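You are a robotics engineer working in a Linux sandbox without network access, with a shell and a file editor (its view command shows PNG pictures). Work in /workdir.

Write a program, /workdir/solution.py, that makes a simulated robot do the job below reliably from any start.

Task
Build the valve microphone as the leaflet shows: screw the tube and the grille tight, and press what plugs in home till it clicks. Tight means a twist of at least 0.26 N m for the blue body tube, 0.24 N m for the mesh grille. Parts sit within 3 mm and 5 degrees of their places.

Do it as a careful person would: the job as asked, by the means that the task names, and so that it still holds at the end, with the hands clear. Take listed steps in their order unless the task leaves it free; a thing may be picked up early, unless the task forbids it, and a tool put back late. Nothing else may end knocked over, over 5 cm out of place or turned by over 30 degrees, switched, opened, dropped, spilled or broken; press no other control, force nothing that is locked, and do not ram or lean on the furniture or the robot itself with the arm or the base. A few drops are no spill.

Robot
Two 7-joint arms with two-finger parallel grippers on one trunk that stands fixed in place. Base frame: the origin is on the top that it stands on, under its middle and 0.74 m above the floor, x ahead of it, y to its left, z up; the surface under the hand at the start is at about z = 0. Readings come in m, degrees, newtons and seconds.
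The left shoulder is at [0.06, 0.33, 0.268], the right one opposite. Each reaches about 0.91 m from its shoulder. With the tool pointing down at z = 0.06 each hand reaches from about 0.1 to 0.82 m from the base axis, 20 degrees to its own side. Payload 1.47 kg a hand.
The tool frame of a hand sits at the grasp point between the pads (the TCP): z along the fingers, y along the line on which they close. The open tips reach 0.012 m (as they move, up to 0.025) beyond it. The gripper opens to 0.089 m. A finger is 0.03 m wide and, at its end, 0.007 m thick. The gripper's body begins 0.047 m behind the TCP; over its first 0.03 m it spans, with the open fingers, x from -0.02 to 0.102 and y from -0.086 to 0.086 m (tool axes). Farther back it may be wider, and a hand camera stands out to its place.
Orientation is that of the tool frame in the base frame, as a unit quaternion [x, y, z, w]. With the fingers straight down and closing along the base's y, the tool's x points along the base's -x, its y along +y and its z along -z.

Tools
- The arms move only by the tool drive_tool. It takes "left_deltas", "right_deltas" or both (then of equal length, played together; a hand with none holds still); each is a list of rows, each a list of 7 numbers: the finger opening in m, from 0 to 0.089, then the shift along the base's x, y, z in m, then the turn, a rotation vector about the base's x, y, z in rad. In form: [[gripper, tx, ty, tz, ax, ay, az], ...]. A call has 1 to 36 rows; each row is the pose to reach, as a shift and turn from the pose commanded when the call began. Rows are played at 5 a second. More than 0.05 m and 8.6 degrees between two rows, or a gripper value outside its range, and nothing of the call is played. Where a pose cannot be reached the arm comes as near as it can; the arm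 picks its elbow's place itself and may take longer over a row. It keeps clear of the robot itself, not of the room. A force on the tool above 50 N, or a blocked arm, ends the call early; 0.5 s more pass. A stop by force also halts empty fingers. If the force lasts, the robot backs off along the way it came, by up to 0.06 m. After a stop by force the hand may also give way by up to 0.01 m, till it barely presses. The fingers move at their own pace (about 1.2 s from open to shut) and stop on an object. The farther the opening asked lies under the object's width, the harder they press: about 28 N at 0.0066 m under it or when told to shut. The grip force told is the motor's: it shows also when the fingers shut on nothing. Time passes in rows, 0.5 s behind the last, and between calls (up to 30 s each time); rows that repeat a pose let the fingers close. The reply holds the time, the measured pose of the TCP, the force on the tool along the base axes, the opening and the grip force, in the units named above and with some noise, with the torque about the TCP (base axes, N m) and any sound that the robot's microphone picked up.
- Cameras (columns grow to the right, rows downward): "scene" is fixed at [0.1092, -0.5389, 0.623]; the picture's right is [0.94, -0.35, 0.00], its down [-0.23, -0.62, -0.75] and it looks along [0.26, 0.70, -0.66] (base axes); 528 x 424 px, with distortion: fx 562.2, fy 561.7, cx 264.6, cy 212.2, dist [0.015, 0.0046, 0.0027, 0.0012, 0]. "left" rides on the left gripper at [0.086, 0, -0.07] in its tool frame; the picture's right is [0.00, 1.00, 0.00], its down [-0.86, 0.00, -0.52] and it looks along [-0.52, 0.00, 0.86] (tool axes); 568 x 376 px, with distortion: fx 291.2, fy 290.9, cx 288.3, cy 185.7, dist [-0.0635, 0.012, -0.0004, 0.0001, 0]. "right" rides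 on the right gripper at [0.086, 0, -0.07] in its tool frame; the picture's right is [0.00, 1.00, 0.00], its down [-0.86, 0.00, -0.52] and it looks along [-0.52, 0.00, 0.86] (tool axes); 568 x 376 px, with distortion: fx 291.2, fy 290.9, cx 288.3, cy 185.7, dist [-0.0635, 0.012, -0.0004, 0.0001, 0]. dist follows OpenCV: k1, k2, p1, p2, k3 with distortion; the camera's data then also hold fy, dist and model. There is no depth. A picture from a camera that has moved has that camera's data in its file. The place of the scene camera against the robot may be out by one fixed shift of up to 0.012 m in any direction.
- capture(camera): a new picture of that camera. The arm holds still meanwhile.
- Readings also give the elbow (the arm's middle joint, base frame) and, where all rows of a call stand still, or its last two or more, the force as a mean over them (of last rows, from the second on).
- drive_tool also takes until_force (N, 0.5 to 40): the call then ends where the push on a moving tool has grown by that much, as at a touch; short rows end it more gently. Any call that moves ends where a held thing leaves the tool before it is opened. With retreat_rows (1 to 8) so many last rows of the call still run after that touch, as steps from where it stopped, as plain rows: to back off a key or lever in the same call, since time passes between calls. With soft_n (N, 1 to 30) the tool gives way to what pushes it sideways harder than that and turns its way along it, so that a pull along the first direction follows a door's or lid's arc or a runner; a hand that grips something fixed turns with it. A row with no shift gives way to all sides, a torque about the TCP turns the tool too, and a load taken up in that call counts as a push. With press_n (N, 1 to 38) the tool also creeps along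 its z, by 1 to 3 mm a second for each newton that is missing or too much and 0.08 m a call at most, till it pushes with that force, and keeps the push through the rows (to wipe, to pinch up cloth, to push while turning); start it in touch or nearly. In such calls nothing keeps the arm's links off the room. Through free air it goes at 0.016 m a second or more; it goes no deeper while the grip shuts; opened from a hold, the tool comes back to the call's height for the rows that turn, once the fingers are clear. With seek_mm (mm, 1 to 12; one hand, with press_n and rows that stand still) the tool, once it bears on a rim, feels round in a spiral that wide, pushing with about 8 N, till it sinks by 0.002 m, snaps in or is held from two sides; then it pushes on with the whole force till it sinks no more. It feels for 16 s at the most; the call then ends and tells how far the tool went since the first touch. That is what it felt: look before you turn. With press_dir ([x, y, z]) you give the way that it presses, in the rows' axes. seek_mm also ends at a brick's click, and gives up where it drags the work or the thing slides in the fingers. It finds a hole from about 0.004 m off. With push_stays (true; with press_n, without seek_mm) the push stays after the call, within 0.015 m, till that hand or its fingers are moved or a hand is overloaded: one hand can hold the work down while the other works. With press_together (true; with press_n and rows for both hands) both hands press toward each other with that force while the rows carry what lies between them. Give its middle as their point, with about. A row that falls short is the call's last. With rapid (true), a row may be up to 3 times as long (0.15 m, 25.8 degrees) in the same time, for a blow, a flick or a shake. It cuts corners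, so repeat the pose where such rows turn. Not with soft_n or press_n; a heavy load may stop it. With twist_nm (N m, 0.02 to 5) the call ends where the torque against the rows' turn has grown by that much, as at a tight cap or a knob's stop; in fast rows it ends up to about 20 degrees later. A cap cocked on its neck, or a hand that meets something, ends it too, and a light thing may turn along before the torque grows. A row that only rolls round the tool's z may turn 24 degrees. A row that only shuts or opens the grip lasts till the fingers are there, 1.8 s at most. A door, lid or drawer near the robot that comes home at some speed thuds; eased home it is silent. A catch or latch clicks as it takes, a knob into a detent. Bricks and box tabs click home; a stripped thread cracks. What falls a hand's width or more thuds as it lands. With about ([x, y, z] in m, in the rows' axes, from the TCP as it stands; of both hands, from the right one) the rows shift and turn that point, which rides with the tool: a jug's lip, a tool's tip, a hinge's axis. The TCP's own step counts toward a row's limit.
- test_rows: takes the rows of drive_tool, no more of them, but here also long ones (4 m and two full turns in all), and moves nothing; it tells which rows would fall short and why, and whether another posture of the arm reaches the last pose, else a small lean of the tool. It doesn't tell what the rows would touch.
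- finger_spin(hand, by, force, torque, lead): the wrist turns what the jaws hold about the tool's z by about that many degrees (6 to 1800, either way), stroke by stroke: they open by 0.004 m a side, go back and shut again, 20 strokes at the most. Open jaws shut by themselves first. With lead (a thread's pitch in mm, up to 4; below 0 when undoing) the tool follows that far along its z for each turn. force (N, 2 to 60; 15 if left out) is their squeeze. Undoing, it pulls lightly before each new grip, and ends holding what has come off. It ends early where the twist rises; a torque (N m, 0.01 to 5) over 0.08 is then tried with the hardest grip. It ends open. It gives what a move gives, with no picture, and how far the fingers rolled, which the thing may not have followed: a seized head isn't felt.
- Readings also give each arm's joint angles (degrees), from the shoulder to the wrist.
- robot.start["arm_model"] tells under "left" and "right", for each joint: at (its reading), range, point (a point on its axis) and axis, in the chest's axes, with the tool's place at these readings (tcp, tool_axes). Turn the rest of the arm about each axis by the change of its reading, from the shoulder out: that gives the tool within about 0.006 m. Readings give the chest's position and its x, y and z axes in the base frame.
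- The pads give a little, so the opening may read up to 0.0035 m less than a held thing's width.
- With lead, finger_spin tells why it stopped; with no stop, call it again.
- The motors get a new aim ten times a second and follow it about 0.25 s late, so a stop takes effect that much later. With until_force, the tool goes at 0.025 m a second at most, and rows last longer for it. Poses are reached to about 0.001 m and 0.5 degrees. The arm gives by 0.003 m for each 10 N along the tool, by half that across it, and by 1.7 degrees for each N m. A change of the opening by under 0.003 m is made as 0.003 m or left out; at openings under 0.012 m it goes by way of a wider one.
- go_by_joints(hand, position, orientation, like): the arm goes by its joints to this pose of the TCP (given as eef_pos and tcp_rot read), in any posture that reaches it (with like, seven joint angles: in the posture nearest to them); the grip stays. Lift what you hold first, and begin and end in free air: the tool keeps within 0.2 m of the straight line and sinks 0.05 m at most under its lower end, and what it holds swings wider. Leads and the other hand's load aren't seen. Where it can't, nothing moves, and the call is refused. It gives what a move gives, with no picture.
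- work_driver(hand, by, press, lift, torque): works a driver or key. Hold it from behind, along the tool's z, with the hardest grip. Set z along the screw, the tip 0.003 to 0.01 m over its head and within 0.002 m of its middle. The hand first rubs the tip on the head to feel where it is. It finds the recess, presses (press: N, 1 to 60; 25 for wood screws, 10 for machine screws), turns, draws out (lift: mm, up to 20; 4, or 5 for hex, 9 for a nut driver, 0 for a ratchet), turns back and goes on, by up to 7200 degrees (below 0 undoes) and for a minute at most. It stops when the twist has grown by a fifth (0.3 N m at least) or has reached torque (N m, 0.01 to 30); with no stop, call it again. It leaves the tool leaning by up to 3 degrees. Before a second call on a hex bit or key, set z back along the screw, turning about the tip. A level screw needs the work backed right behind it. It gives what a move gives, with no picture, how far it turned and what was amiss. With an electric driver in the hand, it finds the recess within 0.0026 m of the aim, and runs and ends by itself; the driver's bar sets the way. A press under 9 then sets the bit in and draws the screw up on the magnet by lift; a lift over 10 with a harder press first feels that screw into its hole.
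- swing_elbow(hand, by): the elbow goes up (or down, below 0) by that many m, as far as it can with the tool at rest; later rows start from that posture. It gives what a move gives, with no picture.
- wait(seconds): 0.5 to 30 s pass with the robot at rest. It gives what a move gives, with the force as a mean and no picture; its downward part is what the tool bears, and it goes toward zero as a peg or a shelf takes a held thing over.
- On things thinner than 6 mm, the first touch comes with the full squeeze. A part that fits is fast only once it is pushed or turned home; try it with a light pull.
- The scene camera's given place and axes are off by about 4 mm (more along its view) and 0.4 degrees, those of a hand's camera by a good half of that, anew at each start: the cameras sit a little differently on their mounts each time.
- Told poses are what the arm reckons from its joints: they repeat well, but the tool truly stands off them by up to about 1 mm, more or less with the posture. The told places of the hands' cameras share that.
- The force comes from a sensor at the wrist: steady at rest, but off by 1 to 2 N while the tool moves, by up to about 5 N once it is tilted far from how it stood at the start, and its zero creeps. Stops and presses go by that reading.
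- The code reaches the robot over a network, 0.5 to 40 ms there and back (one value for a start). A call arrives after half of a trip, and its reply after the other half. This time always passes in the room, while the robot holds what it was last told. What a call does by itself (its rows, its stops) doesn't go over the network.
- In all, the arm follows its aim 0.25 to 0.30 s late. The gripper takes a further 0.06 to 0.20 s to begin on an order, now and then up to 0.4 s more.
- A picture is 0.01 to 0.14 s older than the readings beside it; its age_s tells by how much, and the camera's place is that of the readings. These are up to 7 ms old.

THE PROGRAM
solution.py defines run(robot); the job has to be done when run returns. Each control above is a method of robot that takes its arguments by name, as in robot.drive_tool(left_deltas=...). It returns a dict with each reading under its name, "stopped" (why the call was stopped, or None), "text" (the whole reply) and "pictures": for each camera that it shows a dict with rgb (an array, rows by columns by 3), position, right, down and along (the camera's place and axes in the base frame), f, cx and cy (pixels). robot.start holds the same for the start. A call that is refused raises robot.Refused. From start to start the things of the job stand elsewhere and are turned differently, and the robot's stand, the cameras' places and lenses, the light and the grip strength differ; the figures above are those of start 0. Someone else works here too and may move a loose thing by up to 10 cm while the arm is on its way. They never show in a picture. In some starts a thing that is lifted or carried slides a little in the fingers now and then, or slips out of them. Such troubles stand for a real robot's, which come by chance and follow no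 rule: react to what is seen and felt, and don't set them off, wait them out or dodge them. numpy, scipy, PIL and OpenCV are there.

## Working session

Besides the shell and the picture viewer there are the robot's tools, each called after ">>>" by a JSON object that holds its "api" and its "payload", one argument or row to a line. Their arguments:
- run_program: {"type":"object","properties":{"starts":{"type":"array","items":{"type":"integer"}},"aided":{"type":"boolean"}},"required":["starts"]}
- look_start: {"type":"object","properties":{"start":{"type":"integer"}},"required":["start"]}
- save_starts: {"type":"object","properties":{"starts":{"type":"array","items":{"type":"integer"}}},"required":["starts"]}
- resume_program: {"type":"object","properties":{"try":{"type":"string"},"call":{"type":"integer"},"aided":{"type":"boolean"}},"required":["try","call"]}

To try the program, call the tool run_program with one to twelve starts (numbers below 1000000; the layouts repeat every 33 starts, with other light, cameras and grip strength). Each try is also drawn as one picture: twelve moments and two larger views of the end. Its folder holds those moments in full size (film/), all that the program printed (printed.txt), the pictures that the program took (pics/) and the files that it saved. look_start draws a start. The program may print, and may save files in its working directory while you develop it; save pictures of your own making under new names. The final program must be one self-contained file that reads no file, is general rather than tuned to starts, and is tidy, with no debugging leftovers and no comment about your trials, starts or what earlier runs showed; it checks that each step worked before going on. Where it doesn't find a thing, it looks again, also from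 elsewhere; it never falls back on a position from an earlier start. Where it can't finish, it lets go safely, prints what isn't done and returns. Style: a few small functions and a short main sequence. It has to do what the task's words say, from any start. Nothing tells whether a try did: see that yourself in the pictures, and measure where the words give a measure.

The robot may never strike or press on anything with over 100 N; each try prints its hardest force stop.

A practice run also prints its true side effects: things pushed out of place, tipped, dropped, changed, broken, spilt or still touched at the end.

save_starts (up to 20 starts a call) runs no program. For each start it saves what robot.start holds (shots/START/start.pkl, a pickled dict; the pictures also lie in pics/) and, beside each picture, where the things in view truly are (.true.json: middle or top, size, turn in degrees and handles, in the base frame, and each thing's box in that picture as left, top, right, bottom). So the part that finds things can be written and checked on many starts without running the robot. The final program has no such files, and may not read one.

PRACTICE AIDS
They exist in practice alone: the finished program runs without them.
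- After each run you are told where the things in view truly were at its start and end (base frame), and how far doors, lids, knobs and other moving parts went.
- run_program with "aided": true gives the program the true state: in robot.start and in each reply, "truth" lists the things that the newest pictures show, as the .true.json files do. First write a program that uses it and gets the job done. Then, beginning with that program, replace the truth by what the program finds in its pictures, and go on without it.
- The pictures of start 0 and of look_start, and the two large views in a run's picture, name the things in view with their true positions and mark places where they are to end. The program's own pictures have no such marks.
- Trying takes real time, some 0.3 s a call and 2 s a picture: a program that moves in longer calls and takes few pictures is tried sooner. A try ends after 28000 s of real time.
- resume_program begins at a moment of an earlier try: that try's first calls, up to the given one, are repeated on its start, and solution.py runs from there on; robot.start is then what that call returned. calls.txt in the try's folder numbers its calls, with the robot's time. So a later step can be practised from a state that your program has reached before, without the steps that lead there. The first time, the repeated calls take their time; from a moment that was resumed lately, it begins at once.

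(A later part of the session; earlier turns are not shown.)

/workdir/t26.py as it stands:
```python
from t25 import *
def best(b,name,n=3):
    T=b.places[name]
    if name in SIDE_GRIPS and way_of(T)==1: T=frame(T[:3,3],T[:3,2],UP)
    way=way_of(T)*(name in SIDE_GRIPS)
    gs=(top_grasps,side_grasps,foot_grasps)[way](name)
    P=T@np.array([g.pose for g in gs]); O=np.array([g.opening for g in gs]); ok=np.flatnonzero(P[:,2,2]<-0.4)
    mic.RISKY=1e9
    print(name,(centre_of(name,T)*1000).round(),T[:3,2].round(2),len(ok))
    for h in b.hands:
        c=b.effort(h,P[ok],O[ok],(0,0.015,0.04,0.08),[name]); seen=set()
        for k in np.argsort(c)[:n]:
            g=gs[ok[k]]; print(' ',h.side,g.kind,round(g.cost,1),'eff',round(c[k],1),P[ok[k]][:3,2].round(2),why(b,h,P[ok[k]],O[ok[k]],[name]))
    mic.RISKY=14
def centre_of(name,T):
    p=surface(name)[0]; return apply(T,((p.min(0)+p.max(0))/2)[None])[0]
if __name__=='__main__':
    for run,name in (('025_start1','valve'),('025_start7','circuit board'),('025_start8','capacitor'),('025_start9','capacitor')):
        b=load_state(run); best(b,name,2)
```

```bash
cd /workdir && cat src/30_vision.py src/40_finding.py
```

```text
# ---------------------------------------------------------------- seeing

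SWELL = 0.3  # pixels by which all of a thing's edges may seem to lie farther out or in


def colours(rgb):
    """Redness, yellowness and lightness of each pixel, all as logarithms."""
    return np.log(rgb + np.float32(8)) @ np.float32([[1, 0, 1 / 3], [-1, 1, 1 / 3], [0, -1, 1 / 3]])


def colour_cast(picture):
    """The camera's cast in this light, as a factor for each channel, judged by the table's wood."""
    seen = colours(picture["rgb"]).reshape(-1, 3)
    wood = seen[(np.abs(seen - WOOD) < [0.14, 0.18, 0.7]).all(1)]
    red, yellow, _ = np.median(np.r_[wood, [WOOD] * 500], axis=0) - WOOD
    return np.exp([red, 0, -yellow])


class View:
    """A hand camera's picture, with the place that it was taken from."""

    def __init__(self, picture, pose, fingers, cast):
        self.pose, self.fingers = pose, fingers
        self.focal = np.array([picture["f"], picture["fy"]])
        self.centre = np.array([picture["cx"], picture["cy"]])
        self.dist = picture["dist"]
        self.rgb = cv2.GaussianBlur(picture["rgb"].astype(np.float32), (0, 0), 0.6) / np.float32(cast)
        self.size = np.array(self.rgb.shape[1::-1])
        self.colours = colours(self.rgb)
        self.grounds = {paint: self._density(paint) for paint in ("wood", "beige", "purple")}
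        self.grounds["wood"] += self._table_density()
        self.strange = 0.01 + 0.1 * self._density("steel")
        self.blind = self.covered(fingers)
        self.maps = {}

    def pixels(self, points):
        """Pixels of points given in the camera's axes."""
        depth = np.maximum(points[..., 2], 0.001)
        x, y = np.clip(points[..., 0] / depth, -1.5, 1.5), np.clip(points[..., 1] / depth, -1.5, 1.5)
        r2 = x * x + y * y
        k1, k2, p1, p2, _ = self.dist
        scale = 1 + r2 * (k1 + k2 * r2) + 2 * (p2 * x + p1 * y)
        (fx, fy), (cx, cy) = self.focal.tolist(), self.centre.tolist()
        return np.stack([cx + fx * (x * scale + p2 * r2), cy + fy * (y * scale + p1 * r2)], axis=-1)

    def project(self, points):
        return self.pixels(apply(inv(self.pose).astype(points.dtype), points))

    def indices(self, points):
        """The rows and columns at which these points show; those outside fall on the border."""
        return tuple(np.moveaxis(np.clip(self.project(points) + 0.5, 0, self.size - 1).astype(int), -1, 0)[::-1])

    def shows(self, pixels, margin=2):
        return ((pixels > margin) & (pixels < self.size - 1 - margin)).all(-1)

    def covered(self, shapes):
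        """The pixels that these shapes cover, and the picture's border."""
        mask = np.ones(self.size[::-1], np.uint8)
        mask[1:-1, 1:-1] = 0
        for shape in shapes:
            points = apply(inv(self.pose), skin(shape, shape.half.max() / 5))
            if (points[:, 2] > 0.02).sum() > 2:
                hull = cv2.convexHull(np.int32(np.rint(self.pixels(points[points[:, 2] > 0.02]))))
                cv2.polylines(cv2.fillConvexPoly(mask, hull, 1), [hull], True, 1, 4)
        return mask > 0

    def without(self, shapes):
        """The same view, blind where these shapes stand."""
        view = copy(self)
        view.blind = self.blind | self.covered(shapes)
        return view

    def _density(self, paint):
        total = 0
        for share, *tone in np.float32(PAINTS[paint]) / 100:
            mean, sd = np.reshape(tone, (2, 3))
            total = total + share / sd.prod() / 16 * np.exp(-0.5 * np.square((self.colours - mean) / sd) @ np.ones(3, np.float32))
        return total

    def _table_density(self):
        """How common each pixel's tone is on the table as this picture shows it, with its shadows and its sheen."""
        sizes = np.array([0.015, 0.02, 0.15])
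        bins = np.clip((self.colours - WOOD) / sizes + 12, 0, 23).astype(int)
        smooth = cv2.blur(self.colours, (7, 7))
        table = (np.abs(smooth - WOOD) < [0.11, 0.15, 1.2]).all(2) & (np.abs(smooth - self.colours)[..., 2] < 0.08)
        counts = gaussian_filter(np.histogramdd(bins[table], [np.arange(25)] * 3)[0], 1)
        return np.float32(counts / (table.sum() + 5000) / sizes.prod())[tuple(np.moveaxis(bins, 2, 0))]

    def _weave(self):
        """From 0 to 1: how finely each spot is patterned both ways."""
        grain = cv2.medianBlur(np.sqrt(cv2.cornerMinEigenVal(np.log(self.rgb.mean(2) + 40), 5).clip(0)), 5)
        return 1 / (1 + ((0.015 + 1.3 * np.median(grain)) / (grain + 1e-6)) ** 4)

    def likeness(self, paint):
        """For each pixel, from 0 to 1, how much more it looks like this paint than like the table or a board."""
        if paint not in self.maps:
            density = self._density(paint)
            self.maps[paint] = density / (density + self.strange + sum(d for p, d in self.grounds.items() if p != paint))
            if paint == "mesh":
                self.maps[paint] = self._weave() * (0.6 + 0.4 * cv2.blur(self.maps[paint], (5, 5)))
        return self.maps[paint]


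def sample(image, pixels):
    flat = pixels.reshape(-1, pixels.shape[-2], 2).astype(np.float32)
    values = cv2.remap(image, flat, None, cv2.INTER_LINEAR, borderMode=cv2.BORDER_REPLICATE)
    return values.reshape(pixels.shape[:-1] + image.shape[2:])


class Sight:
    """The edges that some shapes should show in one view, and the picture's contrast across them."""

    def __init__(self, view, shapes, to_camera, screen, reach):
        eye = inv(to_camera)[:3, 3]
        spacings = [4 * norm(s.pose[:3, 3] - eye) / view.focal[0] * max(1, s.half.max() / 0.03) for s in shapes]
        lines = [outline(s, eye, spacing) for s, spacing in zip(shapes, spacings)]
        owner = np.repeat(np.arange(len(shapes)), [line.shape[1] for line in lines])
        points, way, inward = np.concatenate(lines, axis=1)
        at, ahead, inside = (view.pixels(apply(to_camera, points + 1e-4 * d)) for d in (0, way, inward))
        keep = view.shows(at, 3)
        opaque = [s for s in shapes + placed(screen, inv(to_camera) @ inv(view.pose)) if s.paint != "glass"]
        keep[keep] = ~Solid(opaque).hides(points[keep], eye)
        along = unit(ahead - at)[keep]
        normal = along @ [[0, 1], [-1, 0]]
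        self.view, self.points, self.at, self.owner = view, points[keep], at[keep], owner[keep]
        self.normal = normal * np.where((normal * (inside - at)[keep]).sum(1) > 0, -1, 1)[:, None]
        self.offsets = np.arange(-reach, reach + 0.1, 0.5)
        self.contrast = np.zeros((0, len(self.offsets)))
        if keep.any():
            self.contrast = self._contrast([s.paint for s in shapes], along)

    def _contrast(self, paints, along):
        offsets = np.arange(self.offsets[0] - 4, self.offsets[-1] + 4.1, 0.5)
        line = self.at[:, None] + offsets[:, None] * self.normal[:, None]
        strip = line + np.array([-1.2, 0, 1.2])[:, None, None, None] * along[:, None]
        rgb = sample(self.view.rgb, strip).mean(0)[:, 6:-6]
        change, level = rgb[:, 4:] - rgb[:, :-4], (rgb[:, 4:] + rgb[:, :-4]) / 2 + 10
        shading = unit(level) * (change * unit(level)).sum(2, keepdims=True)
        contrast = norm(2.5 * (change - shading) + shading, axis=2) / (cv2.blur(norm(level, axis=2), (9, 1)) + 30)
        for k in np.unique(self.owner):
            like = cv2.blur(sample(self.view.likeness(paints[k]), strip[:, self.owner == k]).mean(0), (5, 1))
            within, beyond = 0.3 + 0.7 * like[:, 4:-12], 1 - 0.7 * like[:, 14:-2]
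            contrast[self.owner == k] *= within * beyond / beyond.max(1, keepdims=True)
        return contrast

    def slide(self, to_camera):
        """How many pixels each edge point has moved outward if the shapes stand at this pose."""
        return ((self.view.pixels(apply(to_camera, self.points)) - self.at) * self.normal).sum(1)


def align(targets, doubt, reaches=(8, 3, 2), ties=None):
    """Fits unknowns of the given standard deviations so that edges lie where the pictures show them.

    Each target is (view, shapes, a function from the unknowns to the shapes' pose in the camera, other shapes
    in the way); ties(unknowns) should come near zero too. Returns the unknowns and each target's share of edges found."""
    doubt = np.asarray(doubt, float)
    x, identity = np.zeros(len(doubt)), np.eye(len(doubt))
    for reach in reaches:
        sights = [Sight(view, shapes, pose(x * doubt), screen, reach + 1) for view, shapes, pose, screen in targets]
        contrast = np.concatenate([s.contrast for s in sights])
        if len(contrast) < 6:
            return x * doubt, np.zeros(len(targets))
        owner = np.repeat(np.eye(len(targets)), [len(s.at) for s in sights], axis=0)
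        J = np.concatenate([np.array([s.slide(t[2]((x + 0.01 * e) * doubt)) for e in identity]).T / 0.01
                            for s, t in zip(sights, targets)])
        step = np.r_[best_overlap(J, contrast, x, reach) if reach > 3 else 0 * x, np.zeros(len(targets))]
        J = np.c_[J, SWELL * owner]
        slack, K = np.zeros(1), np.zeros((1, len(step)))
        if ties and reach <= 3:
            slack = ties(x * doubt)
            K = np.array([(ties((x + 0.05 * e) * doubt) - slack) / 0.05 for e in identity] + [0 * slack] * len(targets)).T
        for blur in (1.5, 1.0, 0.7, 0.7):
            offset, strength = nearest_edges(contrast, sights[0].offsets, J @ step, blur)
            weight, hold = strength / (1 + ((offset - J @ step) / blur) ** 2) ** 2, 1 / (1 + ((slack + K @ step) / 4) ** 2)
            step = np.linalg.solve(J.T * weight @ J + K.T * hold @ K + np.eye(len(step)),
                                   J.T @ (weight * offset) - K.T @ (hold * slack) - np.r_[x, np.zeros(len(targets))])
        x = x + step[:len(x)]
    return x * doubt, (strength * np.exp(-(offset - J @ step) ** 2 / 1.5)) @ owner / (owner.sum(0) + 6 / len(targets))


def best_overlap(J, contrast, x, reach):
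    """A random search for the step that lays the most edge points on contrast."""
    random = np.random.default_rng(0)
    rows = random.permutation(len(J))[:400]
    table = cv2.GaussianBlur(contrast[rows] / (contrast[rows] + 0.15), (7, 1), 1.5)
    table[:, [0, -1]] = np.median(table, axis=1, keepdims=True)
    J, middle = J[rows], table.shape[1] // 2
    gains, ways = np.linalg.eigh(J.T @ J / len(J))
    scale = ways * np.minimum(1.2, 0.4 * reach / np.sqrt(np.abs(gains) + 1e-9))
    steps = np.zeros((1, len(x)))
    for width, keep in ((1, 40), (0.4, 20), (0.2, 8), (0.1, 1)):
        parents = steps[random.integers(len(steps), size=1000)]
        steps = np.r_[steps, parents + width * random.normal(size=parents.shape) @ scale.T]
        columns = np.clip(np.rint(2 * steps @ J.T).astype(int) + middle, 0, 2 * middle)
        merit = table[np.arange(len(J)), columns].mean(1) - 0.002 * ((x + steps) ** 2).sum(1)
        steps = steps[np.argsort(-merit)[:keep]]
    return steps[0]


def nearest_edges(contrast, offsets, expected, blur):
    """For each edge point the offset of the best peak of contrast near the expected one, and its strength."""
    left, middle, right = contrast[:, :-2], contrast[:, 1:-1], contrast[:, 2:]
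    peaks = offsets[1:-1] + 0.25 * np.clip((left - right) / np.minimum(left - 2 * middle + right, -1e-9), -1, 1)
    strength = np.where((middle >= left) & (middle > right), middle ** 2 / (middle ** 2 + 0.1 ** 2), 0)
    best = (strength * np.exp(-0.5 * ((peaks - expected[:, None]) / (1.5 * blur)) ** 2)).argmax(1)
    rows = np.arange(len(best))
    return peaks[rows, best], strength[rows, best]


def fit(shapes, T, views, doubt, others=(), reaches=(8, 3, 2), ties=None):
    """The pose near T at which the shapes match the views, and the share of their edges found.

    The doubt holds three shifts in mm and three turns in degrees along the shapes' own axes."""
    pivot = shift(*middle_of(shapes))

    def moved(x):
        return T @ nudge(pivot, x) @ inv(pivot)

    targets = [(v, shapes, lambda x, back=inv(v.pose): back @ moved(x), v.fingers + list(others)) for v in views]
    x, found = align(targets, spans(doubt), reaches, ties and (lambda x: ties(moved(x))))
    return moved(x), found @ found / (found.sum() + 1e-9)


def refit(shapes, T, views, doubt, others=()):
    """Like fit, for a thing that may also have moved by several times the doubt."""
    near = fit(shapes, T, views, doubt, others)
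    far = fit(shapes, T, views, np.multiply(doubt, np.where(np.array(doubt) > 1, 4, 1)), others, (26, 12, 6, 3, 2))
    return far if far[1] > near[1] + 0.06 else near


def spans(*doubts):
    return np.concatenate([np.r_[np.array(d[:3]) * MM, np.radians(d[3:])] for d in doubts]) + 1e-7


def middle_of(shapes):
    return np.average([s.pose[:3, 3] for s in shapes], axis=0, weights=[s.half.prod() for s in shapes])




# ---------------------------------------------------------------- finding things

RANDOM = np.random.default_rng(0)
SURE, STILL = 0.33, 0.2  # the least merit of a thing that counts as found, and as still being where it was
TABLE = np.array([[0.10, -0.66], [0.56, 0.72]])
BOARDS = ("beige board", "purple board")
FLAT = BOARDS + ("base",)


@cache
def surface(name, glass=True):
    """Points on a thing's outside, and for each the number of the shape that it lies on."""
    shapes = [s for s in SHAPES[name] if glass or s.paint != "glass"]
    patches = [skin(s, max(0.0015, s.half.max() / 12)) for s in shapes]
    points, owner = np.concatenate(patches), np.repeat(np.arange(len(shapes)), [len(p) for p in patches])
    outside = Solid(shapes).distance(points) > -0.00005
    return points[outside], owner[outside]


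@cache
def resting(name, way):
    """The pose of a thing that stands (way 0), lies (1) or stands on its head (2) with its middle over the origin."""
    T = turn("y", 90 * way)
    points = apply(T, surface(name)[0])
    return shift(*-(points.min(0) + points.max(0))[:2] / 2, -points[:, 2].min()) @ T


@cache
def probes(name, way):
    """Pairs of a point that shows on a resting thing and a point in the air beside it, and the shapes that they belong to."""
    T, (points, owner) = resting(name, way), surface(name, glass=False)
    points, shapes = apply(T, points), placed(SHAPES[name][:owner.max() + 1], T)
    seen = ~Solid(shapes).hides(points, RANDOM.normal([0, 0, 0.4], 0.12, points.shape))
    area = np.array([max(0.0015, s.half.max() / 12) ** 2 for s in shapes]) * np.bincount(owner, seen)
    weight = seen * np.sqrt(area)[owner] / np.bincount(owner, seen).clip(1)[owner]
    on = RANDOM.choice(len(points), 90, p=weight / weight.sum())
    on[:8] = RANDOM.choice(np.flatnonzero(seen & (owner == area.argmax())), 8)
    painted = np.flatnonzero(np.array([s.paint != "wood" for s in shapes])[owner])
    around = RANDOM.uniform(points.min(0) - 0.01, points.max(0) + 0.01, (20000, 3))
    gap, nearest = KDTree(points[painted, :2]).query(around[:, :2])
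    around[:, 2] = np.minimum(points[painted[nearest], 2], points[seen, 2].mean())
    beside = np.flatnonzero((np.abs(gap - 0.0065) < 0.003) & (Solid(shapes).distance(around) > 0.001))[:90]
    return apply(inv(T), np.stack([points[on], around[beside]], axis=1)), np.c_[owner[on], owner[painted[nearest[beside]]]]


def colour_match(name, way, poses, views, count=None):
    """For each pose, from -1 to 1: how much more the thing's paints show on it than beside it."""
    points, owner = (x[:count] for x in probes(name, way))
    points = apply(poses.astype(np.float32), np.float32(points).reshape(-1, 3))
    total, seen, least = np.zeros((3,) + points.shape[:2], np.float32)
    for view in views:
        row, column = view.indices(points)
        like = np.array([view.likeness(s.paint) for s in SHAPES[name]])[owner.ravel(), row, column]
        shown = ~view.blind[row, column]
        total, seen, least = total + like * shown, seen + shown, np.maximum(least, (1 - like) * shown)
    on, beside = (total - 0.5 * seen) / np.maximum(seen, 1), least - 0.5 * (seen > 0)
    return on[:, ::2].mean(1) + beside[:, 1::2].mean(1) * (count is None or count > 2)


def guesses(name, way, views, area):
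    """The few poses in this area at which a resting thing best suits the colours, found by a narrowing random search."""
    loose = name not in FLAT
    size = np.ptp(surface(name)[0], axis=0).max()
    spread = np.array([0.002 + size / 20, 0.002 + size / 20, 0.003 * loose, 0.3, 0.12 * loose, 0.12 * loose])

    def poses(x):
        T = np.tile(EYE, (len(x), 1, 1))
        T[:, :3, :3], T[:, :3, 3] = Rotation.from_euler("ZYX", x[:, 3:]).as_matrix(), x[:, :3]
        return T @ resting(name, way)

    def best(x, keep, count=None):
        merit = colour_match(name, way, poses(x), views, count) - ((x[:, 2] - 0.005 * loose) / 0.045) ** 2 - 0.3 * (x[:, 4:] ** 2).sum(1)
        return x[np.argsort(-merit)[:keep]]

    def thinned(x, apart, keep):
        close = norm(x[:, None, :2] - x[:, :2], axis=2) < apart
        return x[np.tril(close, -1).sum(1) < keep]

    count = int(np.ptp(area, axis=0).prod() * (3e5 if loose else 3e4)) + 2000
    x = RANDOM.uniform(np.r_[area[0], 0, 0, 0, 0], np.r_[area[1], 0.009 * loose, 2 * np.pi, 0, 0], (count, 6))
    x = best(best(best(x, count // 6, 2), count // 60 + 200, 10), 300)
    for width in (1.2, 1, 1, 0.7, 0.5, 0.4, 0.25):
        x = thinned(x, 0.03, 8)[:40]
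        young = np.repeat(x, 16, axis=0)
        young += width * spread * RANDOM.normal(size=young.shape)
        young[::4, 3] += RANDOM.integers(1, 4, len(young) // 4) * np.pi / 2 * (width > 0.4)
        x = best(np.r_[x, young], 300)
    return poses(thinned(x, 0.03, 1)[:3])


def board_guess(name, views):
    """The pose, roughly square to the robot, at which a board's top covers most of its colour."""
    top, cell = next(s for s in SHAPES[name] if s.paint != "wood"), 0.004
    cells = np.moveaxis(np.mgrid[0:0.7:cell, -0.8:0.8:cell, 0.009:1], 0, -1)[:, :, 0]
    total, seen = np.zeros((2,) + cells.shape[:2])
    for view in views:
        at = view.indices(cells)
        total, seen = total + (view.likeness(top.paint)[at] - 0.3) * ~view.blind[at], seen + ~view.blind[at]
    window = np.moveaxis(np.mgrid[-45:46, -45:46, 0:1], 0, -1)[:, :, 0] * cell
    yaws = range(-40, 41, 2)
    covers = np.array([cv2.filter2D(total / seen.clip(1), -1, 1.0 * (np.abs(apply(turn("z", -yaw), window)) < top.half).all(2)) for yaw in yaws])
    k, i, j = np.unravel_index(covers.argmax(), covers.shape)
    return shift(*cells[i, j, :2]) @ turn("z", yaws[k])


def ways(name):
    return (0,) if name in FLAT or "ring" in name else (0, 1, 2) if name in ("tube", "grille") else (0, 1)


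def way_of(T):
    return int(np.round(np.arccos(np.clip(T[2, 2], -1, 1)) / (np.pi / 2)))


def shapes_of(poses, but=()):
    return [s for name, T in poses.items() if name not in but for s in placed(SHAPES[name], T)]


def holder(name, known):
    """The pose of a part that stands in its holder, if it has one on a known board."""
    board, x, y = HOLDERS.get(name, (None, 0, 0))
    return known[board] @ shift(x * MM, y * MM, 0.009) if board in known else None


def settle(name, T, views, known):
    """Fits a thing that rests near T, among the known ones, to the views. Gives its pose and a merit from 0 to 1."""
    views = [v for v in views if v.shows(v.project(apply(T, middle_of(SHAPES[name])[None])), -20)[0]]
    others, stand = shapes_of(known, [name]), holder(name, known)
    if not views:
        return T, 0.0
    if name in FLAT:
        T, found = fit(SHAPES[name], T, views, (4, 4, 0.3, 0, 0, 6), tall(others))
    elif stand is not None and way_of(T) == 0 and norm((T - stand)[:3, 3]) < 0.007:
        stand, _ = fit(SHAPES[name] + placed(board_of(name, known), inv(stand)), stand, views, (1.5, 1.5, 0.5, 0, 0, 0.5), tall(others), (5, 3))
        T, found = fit(SHAPES[name], stand, views, (0.5, 0.5, 0.3, 0.7, 0.7, 3), tall(others) + board_of(name, known), (3, 2))
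        return T, 1.3 * merit_of(name, T, views, found)
    else:
        T, found = fit(SHAPES[name], T, views, (3, 3, 3, 6, 6, 6), tall(others), ties=support(name, T, others))
    return T, merit_of(name, T, views, found) * (0.8 if stand is not None and way_of(T) == 0 else 1)


def board_of(name, known):
    return placed(SHAPES[HOLDERS[name][0]], known[HOLDERS[name][0]])


def merit_of(name, T, views, found):
    """Joins the share of a thing's edges found with how well its colours match."""
    return np.sqrt(found * max(0.3 * found + 0.7 * colour_match(name, way_of(T), T[None], views)[0], 0))


def support(name, T, others):
    """A function of a thing's pose that is zero where the thing touches something on every side of its middle."""
    points = surface(name)[0]
    offsets = (points - middle_of(SHAPES[name])) @ T[:3, :3].T
    level = frame([0, 0, 0], UP, T[:3, 2] + 0.1 * T[:3, 0])[:3, :2]
    sides = np.r_[level.T, -level.T] @ offsets.T > -0.002
    solid = Solid(list(others) + [bar("wood", 4000, 4000, -50, 0)])

    def gaps(pose):
        return np.where(sides, solid.distance(apply(pose, points)), 1).min(1) / 0.0006

    return gaps


def tall(shapes):
    return [s for s in shapes if s.pose[2, 3] + s.half.max() * (s.half[2] > 0.006) > 0.025]


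def search(name, views, known, area=TABLE, hints=(), suspicion=lambda T: 0):
    """The pose and merit of a thing that rests in its holder, in this area, where it was or at one of the hints."""
    if name in BOARDS:
        return settle(name, board_guess(name, views), views, known)
    views = [view.without(tall(shapes_of(known, [name]))) for view in views]
    results = [settle(name, T, views, known) for T in [holder(name, known)] if T is not None]
    if not results or results[0][1] < SURE:
        options = [(colour_match(name, way, T[None], views)[0] - suspicion(T), T) for way in ways(name) for T in guesses(name, way, views, area)]
        options.sort(key=lambda option: -option[0])
        poses = [T for match, T in options[:4] if match > options[0][0] - 0.25] + [known.get(name), *hints]
        results += [settle(name, T, views, known) for T in poses if T is not None]
    return max(results, key=lambda result: result[1] - suspicion(result[0]))


def turn_base(T, views, built):
    """The pose of the base, which stands near T and bears these shapes, from all the ways that it may be turned."""
    views = [v for v in views if v.shows(v.project(T[None, :3, 3] + 0.05 * UP), 20)[0]]
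    if not views:
        return T
    plain = [s for s in built if s.round and norm(s.pose[:2, 3]) < 0.005]
    marks = [s for s in built if not s.round or norm(s.pose[:2, 3]) >= 0.005]
    T, _ = fit(plain, T, views, (4, 4, 0.3, 0, 0, 0))

    def merit(pose):
        contrast = np.concatenate([Sight(v, marks, inv(v.pose) @ pose, v.fingers + placed(plain, T), 2).contrast.max(1) for v in views])
        return (contrast ** 2 / (contrast ** 2 + 0.04)).sum() / (len(contrast) + 5)

    return fit(built, max((T @ turn("z", yaw) for yaw in range(0, 360, 4)), key=merit), views, (2, 2, 0.3, 0, 0, 3), reaches=(4, 2))[0]
```

```bash
cd /workdir && cat src/20_parts.py src/55_grips.py
```

```text
# ---------------------------------------------------------------- the things

FACING = turn("y", 90)

SHAPES = {
    "base": [rod("slate", 150, 0, 11.8), rod("steel", 40, 12, 20, top=24, rims=()), rod("black", 20, 20, 32, rims=()),
             rod("steel", 30, 32, 46, top=50, rims=()), rod("steel", 53, 46, 62, rims=(1,)),
             rod("steel", 44.7, 62, 77.6, rims=(-1,)), rod("red", 11.2, 77.6, 84, 6.3, at=(-9.85, 9.1)),
             rod("black", 13.4, 77.6, 84, 8.7, at=(-11.3, -7.6)), rod("white", 15.5, 77.6, 84, 10.3, at=(12.65, 0)),
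             bar("brass", 7.4, 35.8, 77.6, 84, (2.4, 30.6)), bar("steel", 15, 20.9, 11.8, 35.3, (8.2, 14.1), at=(56.6, 0))],
    "beige board": [bar("beige", 210, 210, 0, 9), bar("wood", 16, 40, 9, 21, at=(50, -60))]
    + [rod("wood", bore + 11, 9, 15, bore, at=(-60, y)) for bore, y in ((10.4, 60), (6.4, -7), (8.4, -67))],
    "purple board": [bar("wood", 210, 250, 0, 8.5), bar("purple", 198, 238, 8, 9, rims=(1,)),
                     bar("wood", 14.6, 20.8, 9, 33, (8.4, 14.4), at=(60, 8)), rod("wood", 4.8, 9, 16, at=(-60, -5))],
    "tube": [rod("blue", 51.8, 0, 80, 45.4), rod("steel", 46.4, 80, 96, 38.8)],
    "pop screen": [bar("black", 14.6, 20.6, 0, 24, (8.4, 14.4)), rod("black", 81, -3.5, 3.5, axes=shift(z=0.0645) @ FACING)],
    "post": [bar("steel", 7.8, 13.9, 0, 125)],
    "grille": [rod("steel", 54.2, 0, 13.5, 46.9), rod("void", 46.9, 13, 13.5, rims=()), rod("mesh", 53, 13.5, 46, rims=()), rod("mesh", 53, 46, 55, top=50, rims=()),
               rod("mesh", 50, 55, 62, top=38.6, rims=()), rod("mesh", 38.6, 62, 66, top=14, rims=())],
    "circuit board": [bar("green", 1.6, 30, 0, 76), bar("white", 11.6, 22, 74.6, 88.6), rod("gold", 4.8, 88.6, 96)],
    "rubber ring": [rod("rubber", 55, 0, 6.5, 46)],
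    "brass ring": [rod("brass", 56.4, 0, 6.4, 47.2)],
    "capsule": [rod("black", 11.8, 0, 10), rod("ivory", 32, -6, 6, axes=shift(z=0.025) @ FACING),
                rod("foil", 24.7, -6.1, 6.1, axes=shift(z=0.025) @ FACING)],
    "capacitor": [rod("gold", 6, 0, 6.6), rod("red", 10.5, 6.6, 42.6)],
    "transformer": [rod("gold", 8, 0, 6.5), rod("copper", 13.9, 6.5, 28.5)],
    "valve": [rod("gold", 10, 0, 6.5), rod("white", 16, 6.5, 15.5), rod("core", 10, 15.5, 42, rims=()),
              rod("steel", 13.4, 42, 47, rims=()), rod("steel", 13.4, 47, 52, top=6, rims=()),
              rod("glass", 16, 15.5, 47, rims=()), rod("glass", 16, 47, 54, top=7, rims=())],
}

HOLDERS = {"valve": ("beige board", -60, 60), "capacitor": ("beige board", -60, -7), "transformer": ("beige board", -60, -67),
           "circuit board": ("beige board", 50, -60), "capsule": ("purple board", -60, -5), "post": ("purple board", 60, 8),
           "pop screen": ("purple board", 60, -75)}


def finger_tip(opening):
    """How far beyond the TCP the finger tips stand; they swing on links of 55 mm."""
    return np.sqrt(0.055 ** 2 - (opening / 2 - 0.009) ** 2) - 0.030


def fingers(opening, rounding=1.7):
    """The two finger tips, as short as their rounded corners make them look, then the thicker parts behind them."""
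    w, tip = opening / 2 / MM, finger_tip(opening) / MM
    slabs = ((29.4, 0.1, 7.6, 40, rounding), (33, 3, 13, 40, 14), (34, 3, 37, 70, 36))
    return [bar("black", wide, outer - inner, tip - back, tip - front, at=(0, side * (w + (inner + outer) / 2)), rims=(1,))
            for wide, inner, outer, back, front in slabs for side in (-1, 1)]


def gripper(opening):
    w, tip = opening / 2 / MM, finger_tip(opening) / MM
    return fingers(opening, 0) + [bar("black", 40, 2 * w + 96, tip - 85, tip - 72), bar("black", 42, 104, -70, -47),
                               bar("black", 76, 104, -150, -70), bar("black", 26, 36, -120, -80, at=(-46, 0)),
                               bar("black", 26, 44, -96, -66, at=(91, 0)), bar("black", 60, 30, -128, -88, at=(62, 0))]


CAMERA = frame([0.0857, 0, -0.0711], [-0.517, 0, 0.856], [0, 1, 0])




# ---------------------------------------------------------------- grips

DOWN = turn("y", 180)
ROUND = tuple(range(0, 360, 15))
THREADED = ("tube", "grille")
Grasp = namedtuple("Grasp", "pose width opening cost kind")

# How a part is held for fitting: width, rolls round its axis, and heights on it of the finger tips, best first.
TOP_GRIPS = {
    "transformer": [(13.9, ROUND, (17, 18.5, 20, 21.5))],
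    "capacitor": [(10.5, ROUND, (30.5, 32, 34))],
    "valve": [(16, ROUND, (30, 33, 36))],
    "circuit board": [(11.6, (90, 270), (73, 76))],
    "rubber ring": [(22, ROUND, (0.5, 2))],
    "tube": [(51.8, ROUND, (52, 58, 64))],
    "brass ring": [(56.4, ROUND, (0.5, 2, 3.5))],
    "capsule": [(32, (0, 180), (17, 20, 22))],
    "grille": [(53, ROUND, (22, 28, 34))],
    "post": [(13.9, (0, 180), (102, 110)), (7.8, (90, 270), (102, 110))],
    "pop screen": [(7, (90, 270), (82, 88))],
}
# How a lying part is taken across: width, rolls, heights on it up to which the fingers reach, and how far they pass its axis.
SIDE_GRIPS = {
    "transformer": [(13.9, ROUND, (15.5, 14, 17), (6, 4.5, 3))],
    "capacitor": [(10.5, ROUND, (27, 22, 17), (4.5, 3.5, 2.5))],
    "valve": [(16, ROUND, (27, 22, 32), (7, 5, 3.5))],
    "tube": [(51.8, ROUND, (46, 38, 54, 30), (14, 9, 5))],
    "grille": [(54, ROUND, (18, 24, 12), (14, 9, 5))],
}
# How a flat part is taken by the corners of slanted fingers, which serves both where it lies and for fitting it:
# width, rolls, the height on it at which it is best held, and the height that the fingers stay above as far aside as given last.
FLAT_GRIPS = {
    "circuit board": [(22, (0, 180), 84, 79, 2.5)],
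    "capsule": [(32, (0, 180), 25, 4, 30)],
    "post": [(13.9, (0, 180), 110, 85, 30), (7.8, (90, 270), 110, 85, 30)],
    "pop screen": [(81, (0, 180), 64.5, 40, 30)],
}
# How a part that lies hemmed in is taken across some axis, only to carry it out into the open: width, the height on the part and
# the slants of that axis, rolls, where on it the fingers begin, how far they lean, and how far they pass it.
LEANS, ENDWISE = (0, 15, 30, 45), (90, 270)
LOOSE_GRIPS = {
    "transformer": [(13.9, 0, (0,), ROUND, (12, 20), (0, 20), (6, 4.5)), (28.5, 14.2, ENDWISE, (0,), (-7, -15), LEANS, (6, 4))],
    "capacitor": [(10.5, 0, (0,), ROUND, (24, 34), (0, 20), (4, 3)), (42.6, 21.3, ENDWISE, (0,), (-6, -15), LEANS, (4, 2.5))],
    "valve": [(16, 0, (0,), ROUND, (28, 37), (0, 20), (7, 5)), (54, 27, ENDWISE, (0,), (-7, -15), LEANS, (6.5, 4))],
    "circuit board": [(4.8, 0, (0,), ROUND, (90,), (0,), (4, 2.8)), (30, 0, (0,), (0, 180), (15, 25, 35, 45), (0,), (2.2,))],
    "capsule": [(32, 25, (-38, -19, 19, 38, 142, 161, 199, 218), (0, 180), (-6, -15), LEANS, (5, 3)),
                (41, 20.5, ENDWISE, (0, 180), (-6, -15), LEANS, (5, 3))],
}
WALL_WIDTHS = {"rubber ring": 6, "brass ring": 10}  # a ring that is hemmed in is taken by its wall, which flat pads find so thick


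def grasp(width, gap, cost, roll, pitch, height, across=0.0, depth=0.0):
    """A grasp in a part's frame: the point of its axis at this height lies so far across the pads and behind their tips."""
    at_pads = shift(across * MM, 0, finger_tip(width * MM) - depth * MM)
    return Grasp(turn("z", roll) @ shift(z=height * MM) @ turn("y", pitch) @ DOWN @ inv(at_pads),
                 width * MM, (width + 2 * gap) * MM, cost, (width, pitch))


@cache
def top_grasps(name):
    """Grasps for fitting a part, the upright ones cheapest."""
    pitches, gaps = {0: 0, -14: 1.5, 14: 1.5, -28: 4, 28: 4}, (6, 3.5)
    if name in THREADED:
        pitches = {0: 0}
    elif name == "rubber ring":  # it would squash between the fingers, so they spread inside it
        pitches, gaps = {0: 0}, (-5,)
    return [grasp(width, gap, 0.4 * k + 0.3 * j + 0.1 * (gaps[0] - gap) + cost, roll, pitch, tip, -15 * np.sign(pitch) * ("ring" in name))
            for k, (width, rolls, tips) in enumerate(TOP_GRIPS[name])
            for (j, tip), roll, (pitch, cost), gap in product(enumerate(tips), rolls, pitches.items(), gaps)
            ] + [g for grip in FLAT_GRIPS.get(name, ()) for g in slanted_grasps(*grip)]


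def slanted_grasps(width, rolls, middle, lowest, aside):
    options = []
    for pitch, side, roll, past, gap in product(range(30, 136, 15), (-1, 1), rolls, (5, 4, 3), (6, 3.5, 2.5)):
        cosine, sine = np.cos(np.radians(pitch)), np.sin(np.radians(pitch))
        cost = 2 + abs(pitch - 50) / 30 + 0.8 * (5 - past) + 0.1 * (6 - gap) ** 2
        if pitch <= 90:
            corner, along = max(middle, lowest + sine * min((past + aside) / cosine, 30)), min(past / cosine, 15)
            options.append(grasp(width, gap, cost, roll, side * pitch, corner - along * sine, side * (15 - along), past - along * cosine))
        else:
            options.append(grasp(width, gap, cost, roll, side * pitch, middle + past * cosine / sine, -side * 15, past / sine))
    return options


@cache
def side_grasps(name):
    options = []
    for width, rolls, edges, depths in SIDE_GRIPS[name]:
        for (j, edge), (k, depth), roll, side, lean, gap in product(enumerate(edges), enumerate(depths), rolls, (-1, 1),
                                                                    (0, -12, 12, -24, 24), (6, 3.5)):
            slant = np.tan(np.radians(lean))
            edge -= max(slant * depth, -slant * (width / 2 + 6))
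            cost = 0.25 * j + 2 * (1 - depth / depths[0]) + abs(lean) / 12 + 0.15 * (6 - gap)
            if (side, lean) != (1, -24):  # there the camera would be in the other hand's way
                options.append(grasp(width, gap, cost, roll, side * (90 + lean), edge, 15 * side, depth))
    return options


@cache
def loose_grasps(name):
    options = []
    for roll, tip, gap in product(ROUND * (name in WALL_WIDTHS), (0.5, 2.5), (6, 3.5)):
        g = grasp(WALL_WIDTHS[name], gap + 5 - WALL_WIDTHS[name] / 2, 6 + tip / 2 - 0.15 * gap, 0, 0, tip)
        options.append(g._replace(pose=turn("z", roll) @ shift(y=0.0228) @ g.pose, kind="loose"))
    for k, (width, height, slants, rolls, edges, leans, depths) in enumerate(LOOSE_GRIPS.get(name, ())):
        for slant, roll, side, edge, lean, depth, gap in product(slants, rolls, (-1, 1), edges, leans, depths, (6, 3.5)):
            cost, along = 5 + k + lean / 20 + 0.6 * (depths[0] - depth) + 0.15 * (6 - gap), depth / np.cos(np.radians(lean))
            g = grasp(width, gap, cost, roll, side * (90 + lean), edge - along * np.sin(np.radians(lean)), -15 * side, along)
            if edge > -15 or not lean:
                options.append(g._replace(pose=shift(z=height * MM) @ turn("x", slant) @ g.pose, kind="loose"))
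    return options


@cache
def foot_grasps(name):
    """Grasps for a part that stands on its head."""
    width = SIDE_GRIPS[name][0][0]
    return [grasp(width, 6, abs(pitch) / 25, roll, 180 + pitch, 17) for roll, pitch in product(ROUND, (0, -15, 15))]


@cache
def cloud(opening):
    """Points on the gripper, opened by so many mm, and the room that each should have."""
    shapes = gripper(min(opening * MM, OPEN))
    fineness = [(0.004, 0.003)] * 2 + [(0.008, 0.003)] * 2 + [(0.014, 0.008)] * 2 + [(0.021, 0.012)] * 6
    patches = [skin(shape, spacing) for shape, (spacing, _) in zip(shapes, fineness)]
    return np.concatenate(patches), np.repeat([margin for _, margin in fineness], [len(p) for p in patches])


def crowding(room, margin):
    """A cost for each row of clearances: nothing where all have their margin, 10 at a touch."""
    return 10 * np.square(np.maximum(1 - room / margin, 0)).reshape(len(room), -1).max(1)


def cheapest(cost, further):
    """The index with the least cost + further(indices), and that sum. The second part is only worked out where it may matter."""
    best, least = None, NEVER
    order = np.argsort(cost)
    for chunk in np.array_split(order, len(order) // 80 + 1):
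        if not len(chunk) or cost[chunk[0]] >= least:
            break
        total = cost[chunk] + further(chunk)
        if total.min() < least:
            best, least = chunk[total.argmin()], total.min()
    return best, least
```

```bash
cd /workdir && cat t53.py; sed -n 1,30p t51.py; cat src/10_geometry.py | sed -n 1,177p | grep -n "^def \|^class \|    def "
```

```text
from t26 import *
def postures(pats):
    out=[]
    for f in sorted(sum([glob.glob(f'runs/{p}*/log.txt') for p in pats],[])):
        cur={'left':None,'right':None}; w={'left':88,'right':88}
        for l in open(f):
            m=re.search(r'REFUSED go_by_joints (\w+) \[(.*?)\]',l)
            if m: out.append((f[5:-8],m[1],np.array(m[2].split(),float),False,cur[m[1]],cur['left' if m[1]=='right' else 'right'],w[m[1]])); continue
            m=re.search(r'go_by_joints hand=(\w+).* w=([\d.]+).* q=\[(.*?)\]',l)
            if m:
                q=np.array(m[3].split(),float); w[m[1]]=float(m[2]); out.append((f[5:-8],m[1],q,True,cur[m[1]],cur['left' if m[1]=='right' else 'right'],w[m[1]])); cur[m[1]]=q
    return out
b=load_state('033_start20'); H={h.side:h for h in b.hands}
def feats(side,q,qo,w):
    h=H[side]; j=np.radians(q); tool,P,A=(x[0] for x in h.arm.chain(j[None]))
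    pts=apply(tool,cloud(int(round(w,-1)))[0]); B=h.arm.balls(j[None])[0]
    column=Solid([rod('w',130,0,330,at=h.arm.points[0,:2]/MM)])
    upper=Solid([rod('w',110,-60,norm(P[2]-P[1])/MM+300*0,axes=frame(P[1],P[3]-P[1],[.5,.6,.7]))._replace()]+[rod('w',110,0,norm(P[3]-P[1])/MM,axes=frame(P[1],P[3]-P[1],[.5,.6,.7]))])
    fore=Solid([rod('w',90,0,norm(P[4]-P[3])/MM,axes=frame(P[3],P[4]-P[3],[.5,.6,.7]))])
    mast=Solid(MAST); other=Solid(h.other.arm.limbs(np.radians(qo))+placed(gripper(0.08),h.other.arm.chain(np.radians(qo)[None])[0][0])) if qo is not None else mast
    return np.array([column.distance(pts).min(),upper.distance(pts).min(),fore.distance(pts).min(),mast.distance(pts).min(),column.distance(B[3:]).min()-.048,upper.distance(np.r_[B[2:6],B[-3:]]).min()-.048,mast.distance(B).min()-.048,other.distance(np.r_[pts,B]).min()])*1000
if __name__=='__main__':
    D=postures(['033','032','031','029']); print(len(D))
    F=np.array([feats(d[1],d[2],d[5],d[6]) for d in D]); ok=np.array([d[3] for d in D]); pickle.dump((D,F),open('post.pkl','wb'))
    print('g-col g-upper g-fore g-mast a-col a-upper a-mast other')
    print('accepted pct',np.percentile(F[ok],[0,0.1,0.5,2],axis=0).round(0),sep='\n'); Q=np.array([d[2] for d in D]); print(np.percentile(Q[ok],[0,100],axis=0))
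    seen=set()
    for d,f in zip(D,F):
        key=(d[0],tuple(np.round(d[2]/8)))
        if not d[3] and key not in seen and d[0][:3]=='033': seen.add(key); print(d[0][4:],d[1][0],d[2].astype(int),'from',d[4].astype(int) if d[4] is not None else None,f.round(0).astype(int))
from t48 import *
def flipped(name,T):
    c=shift(z=np.ptp(surface(name)[0][:,2])/2); U=frame(T[:3,3],T[:3,2],UP+0.01*T[:3,0]) if is_round(name) else T
    return U@c@turn('x',180)@inv(c)
res={}
extra=[('033_start21',n,'grille') for n in (1188,1218,1241,1247)]
for run,n,name in pickle.load(open('cases.pkl','rb'))+extra:
    if name not in ('grille','tube','valve','transformer','capacitor'): continue
    v=fresh(run,n); known=v.d['places']; T=known[name] if (run,n,name) not in extra else shift(0.410,-0.059,0)
    if way_of(T)!=1 and name not in THREADED: continue
    a=settle(name,T,[v],known)[1]; b=settle(name,flipped(name,T),[v],known)[1]
    res.setdefault((name,way_of(T)),[]).append((round(a-b,2),round(a,2),run[4:],n))
for k,L in res.items(): print(k,len(L),np.median([l[0] for l in L]),[tuple(map(str,l)) for l in sorted(L)[:3]])
8:def shift(x=0.0, y=0.0, z=0.0):
14:def turn(axis, degrees):
20:def frame(position, z, x):
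29:def nudge(T, step):
36:def step_between(A, B):
41:def apply(T, points):
45:def unit(v):
52:def rod(paint, diameter, z0, z1, bore=0, top=None, at=(0, 0), axes=EYE, rims=(-1, 1)):
60:def bar(paint, wx, wy, z0, z1, bore=(0, 0), at=(0, 0), axes=EYE, rims=(-1, 1)):
66:def placed(shapes, T):
70:class Solid:
73:    def __init__(self, shapes):
82:    def distance(self, points):
88:    def _distance(self, points):
98:    def hides(self, points, eye):
111:def loop(half, is_round, spacing):
125:def spread(half, spacing):
130:def outline(shape, eye, spacing):
155:def sparse(points, radius):
164:def skin(shape, spacing):
```

```bash
cd /workdir && grep -h -i "refus" runs/03*/log.txt | sed 's/[0-9.-]\+/N/g' | cut -c1-260 | sort | uniq -c | sort -rn | head; cat t38.py
```

```text
      9   #N REFUSED go_by_joints left [N   N  N N  N N  N]: it found no way there; nothing moved
      8   #N REFUSED go_by_joints left [N N  N N  N N  N]: it found no way there; nothing moved
      5 TROUBLE the robot refused the left arm's way
      3   #N REFUSED go_by_joints right [ N  N   N  N  N N  N]: it found no way there; nothing moved
      2   #N REFUSED go_by_joints left [N   N  N  N N  N   N]: it found no way there; nothing moved
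      1 TROUBLE the robot refused the right arm's way
      1   #N REFUSED go_by_joints right [N N  N N N  N  N]: it found no way there; nothing moved
      1   #N REFUSED go_by_joints right [N N   N N N  N N]: it found no way there; nothing moved
      1   #N REFUSED go_by_joints right [N  N N  N  N N N]: it found no way there; nothing moved
      1   #N REFUSED go_by_joints right [N  N  N N N N N]: it found no way there; nothing moved
"""grasp feasibility of each part in order"""
from t26 import *
def bench_of(run):
    b=load_state(run,10**9); b.fitted={}; b.places=pickle.load(open(f'runs/{run}/known.pkl','rb'))
    b.clutter.update([],b.shapes())
    for h in b.hands: h.load=None; h.joints=PARKED.copy(); h.pose=h.arm.chain(PARKED[None])[0][0]; h.mishaps=[]
    return b
def upto(b,name):
    for n in SEATS:
        if n==name: return b
        del b.places[n]; b.fitted[n]=seat_of(n)
if __name__=='__main__':
  for run in sorted(sum([glob.glob(f'runs/{a}*') for a in sys.argv[1:]],[])):
    run=run.split('/')[1]; b=bench_of(run); out=[]; t0=time.time(); said=[]
    mic.note=lambda *a: said.append(a)
    for name in SEATS:
        fitting={h:fitting_costs(b,h,name) for h in b.hands}
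        try:
            h,g=choose_grasp(b,name,b.hands,fitting); c=min(x[1] for x in said[-1][2:])
            if c>7: out.append(f'{name} {c:.1f} (own {g.cost:.1f}, fit {[round(float(min(f.values())),1) for f in fitting.values()]}) {g.kind} {g.width*1000:.0f}')
        except Trouble as e: out.append(f'{name} NONE')
        del b.places[name]; b.fitted[name]=seat_of(name)
    print(run,f'{time.time()-t0:.0f}s','; '.join(out),flush=True)
```

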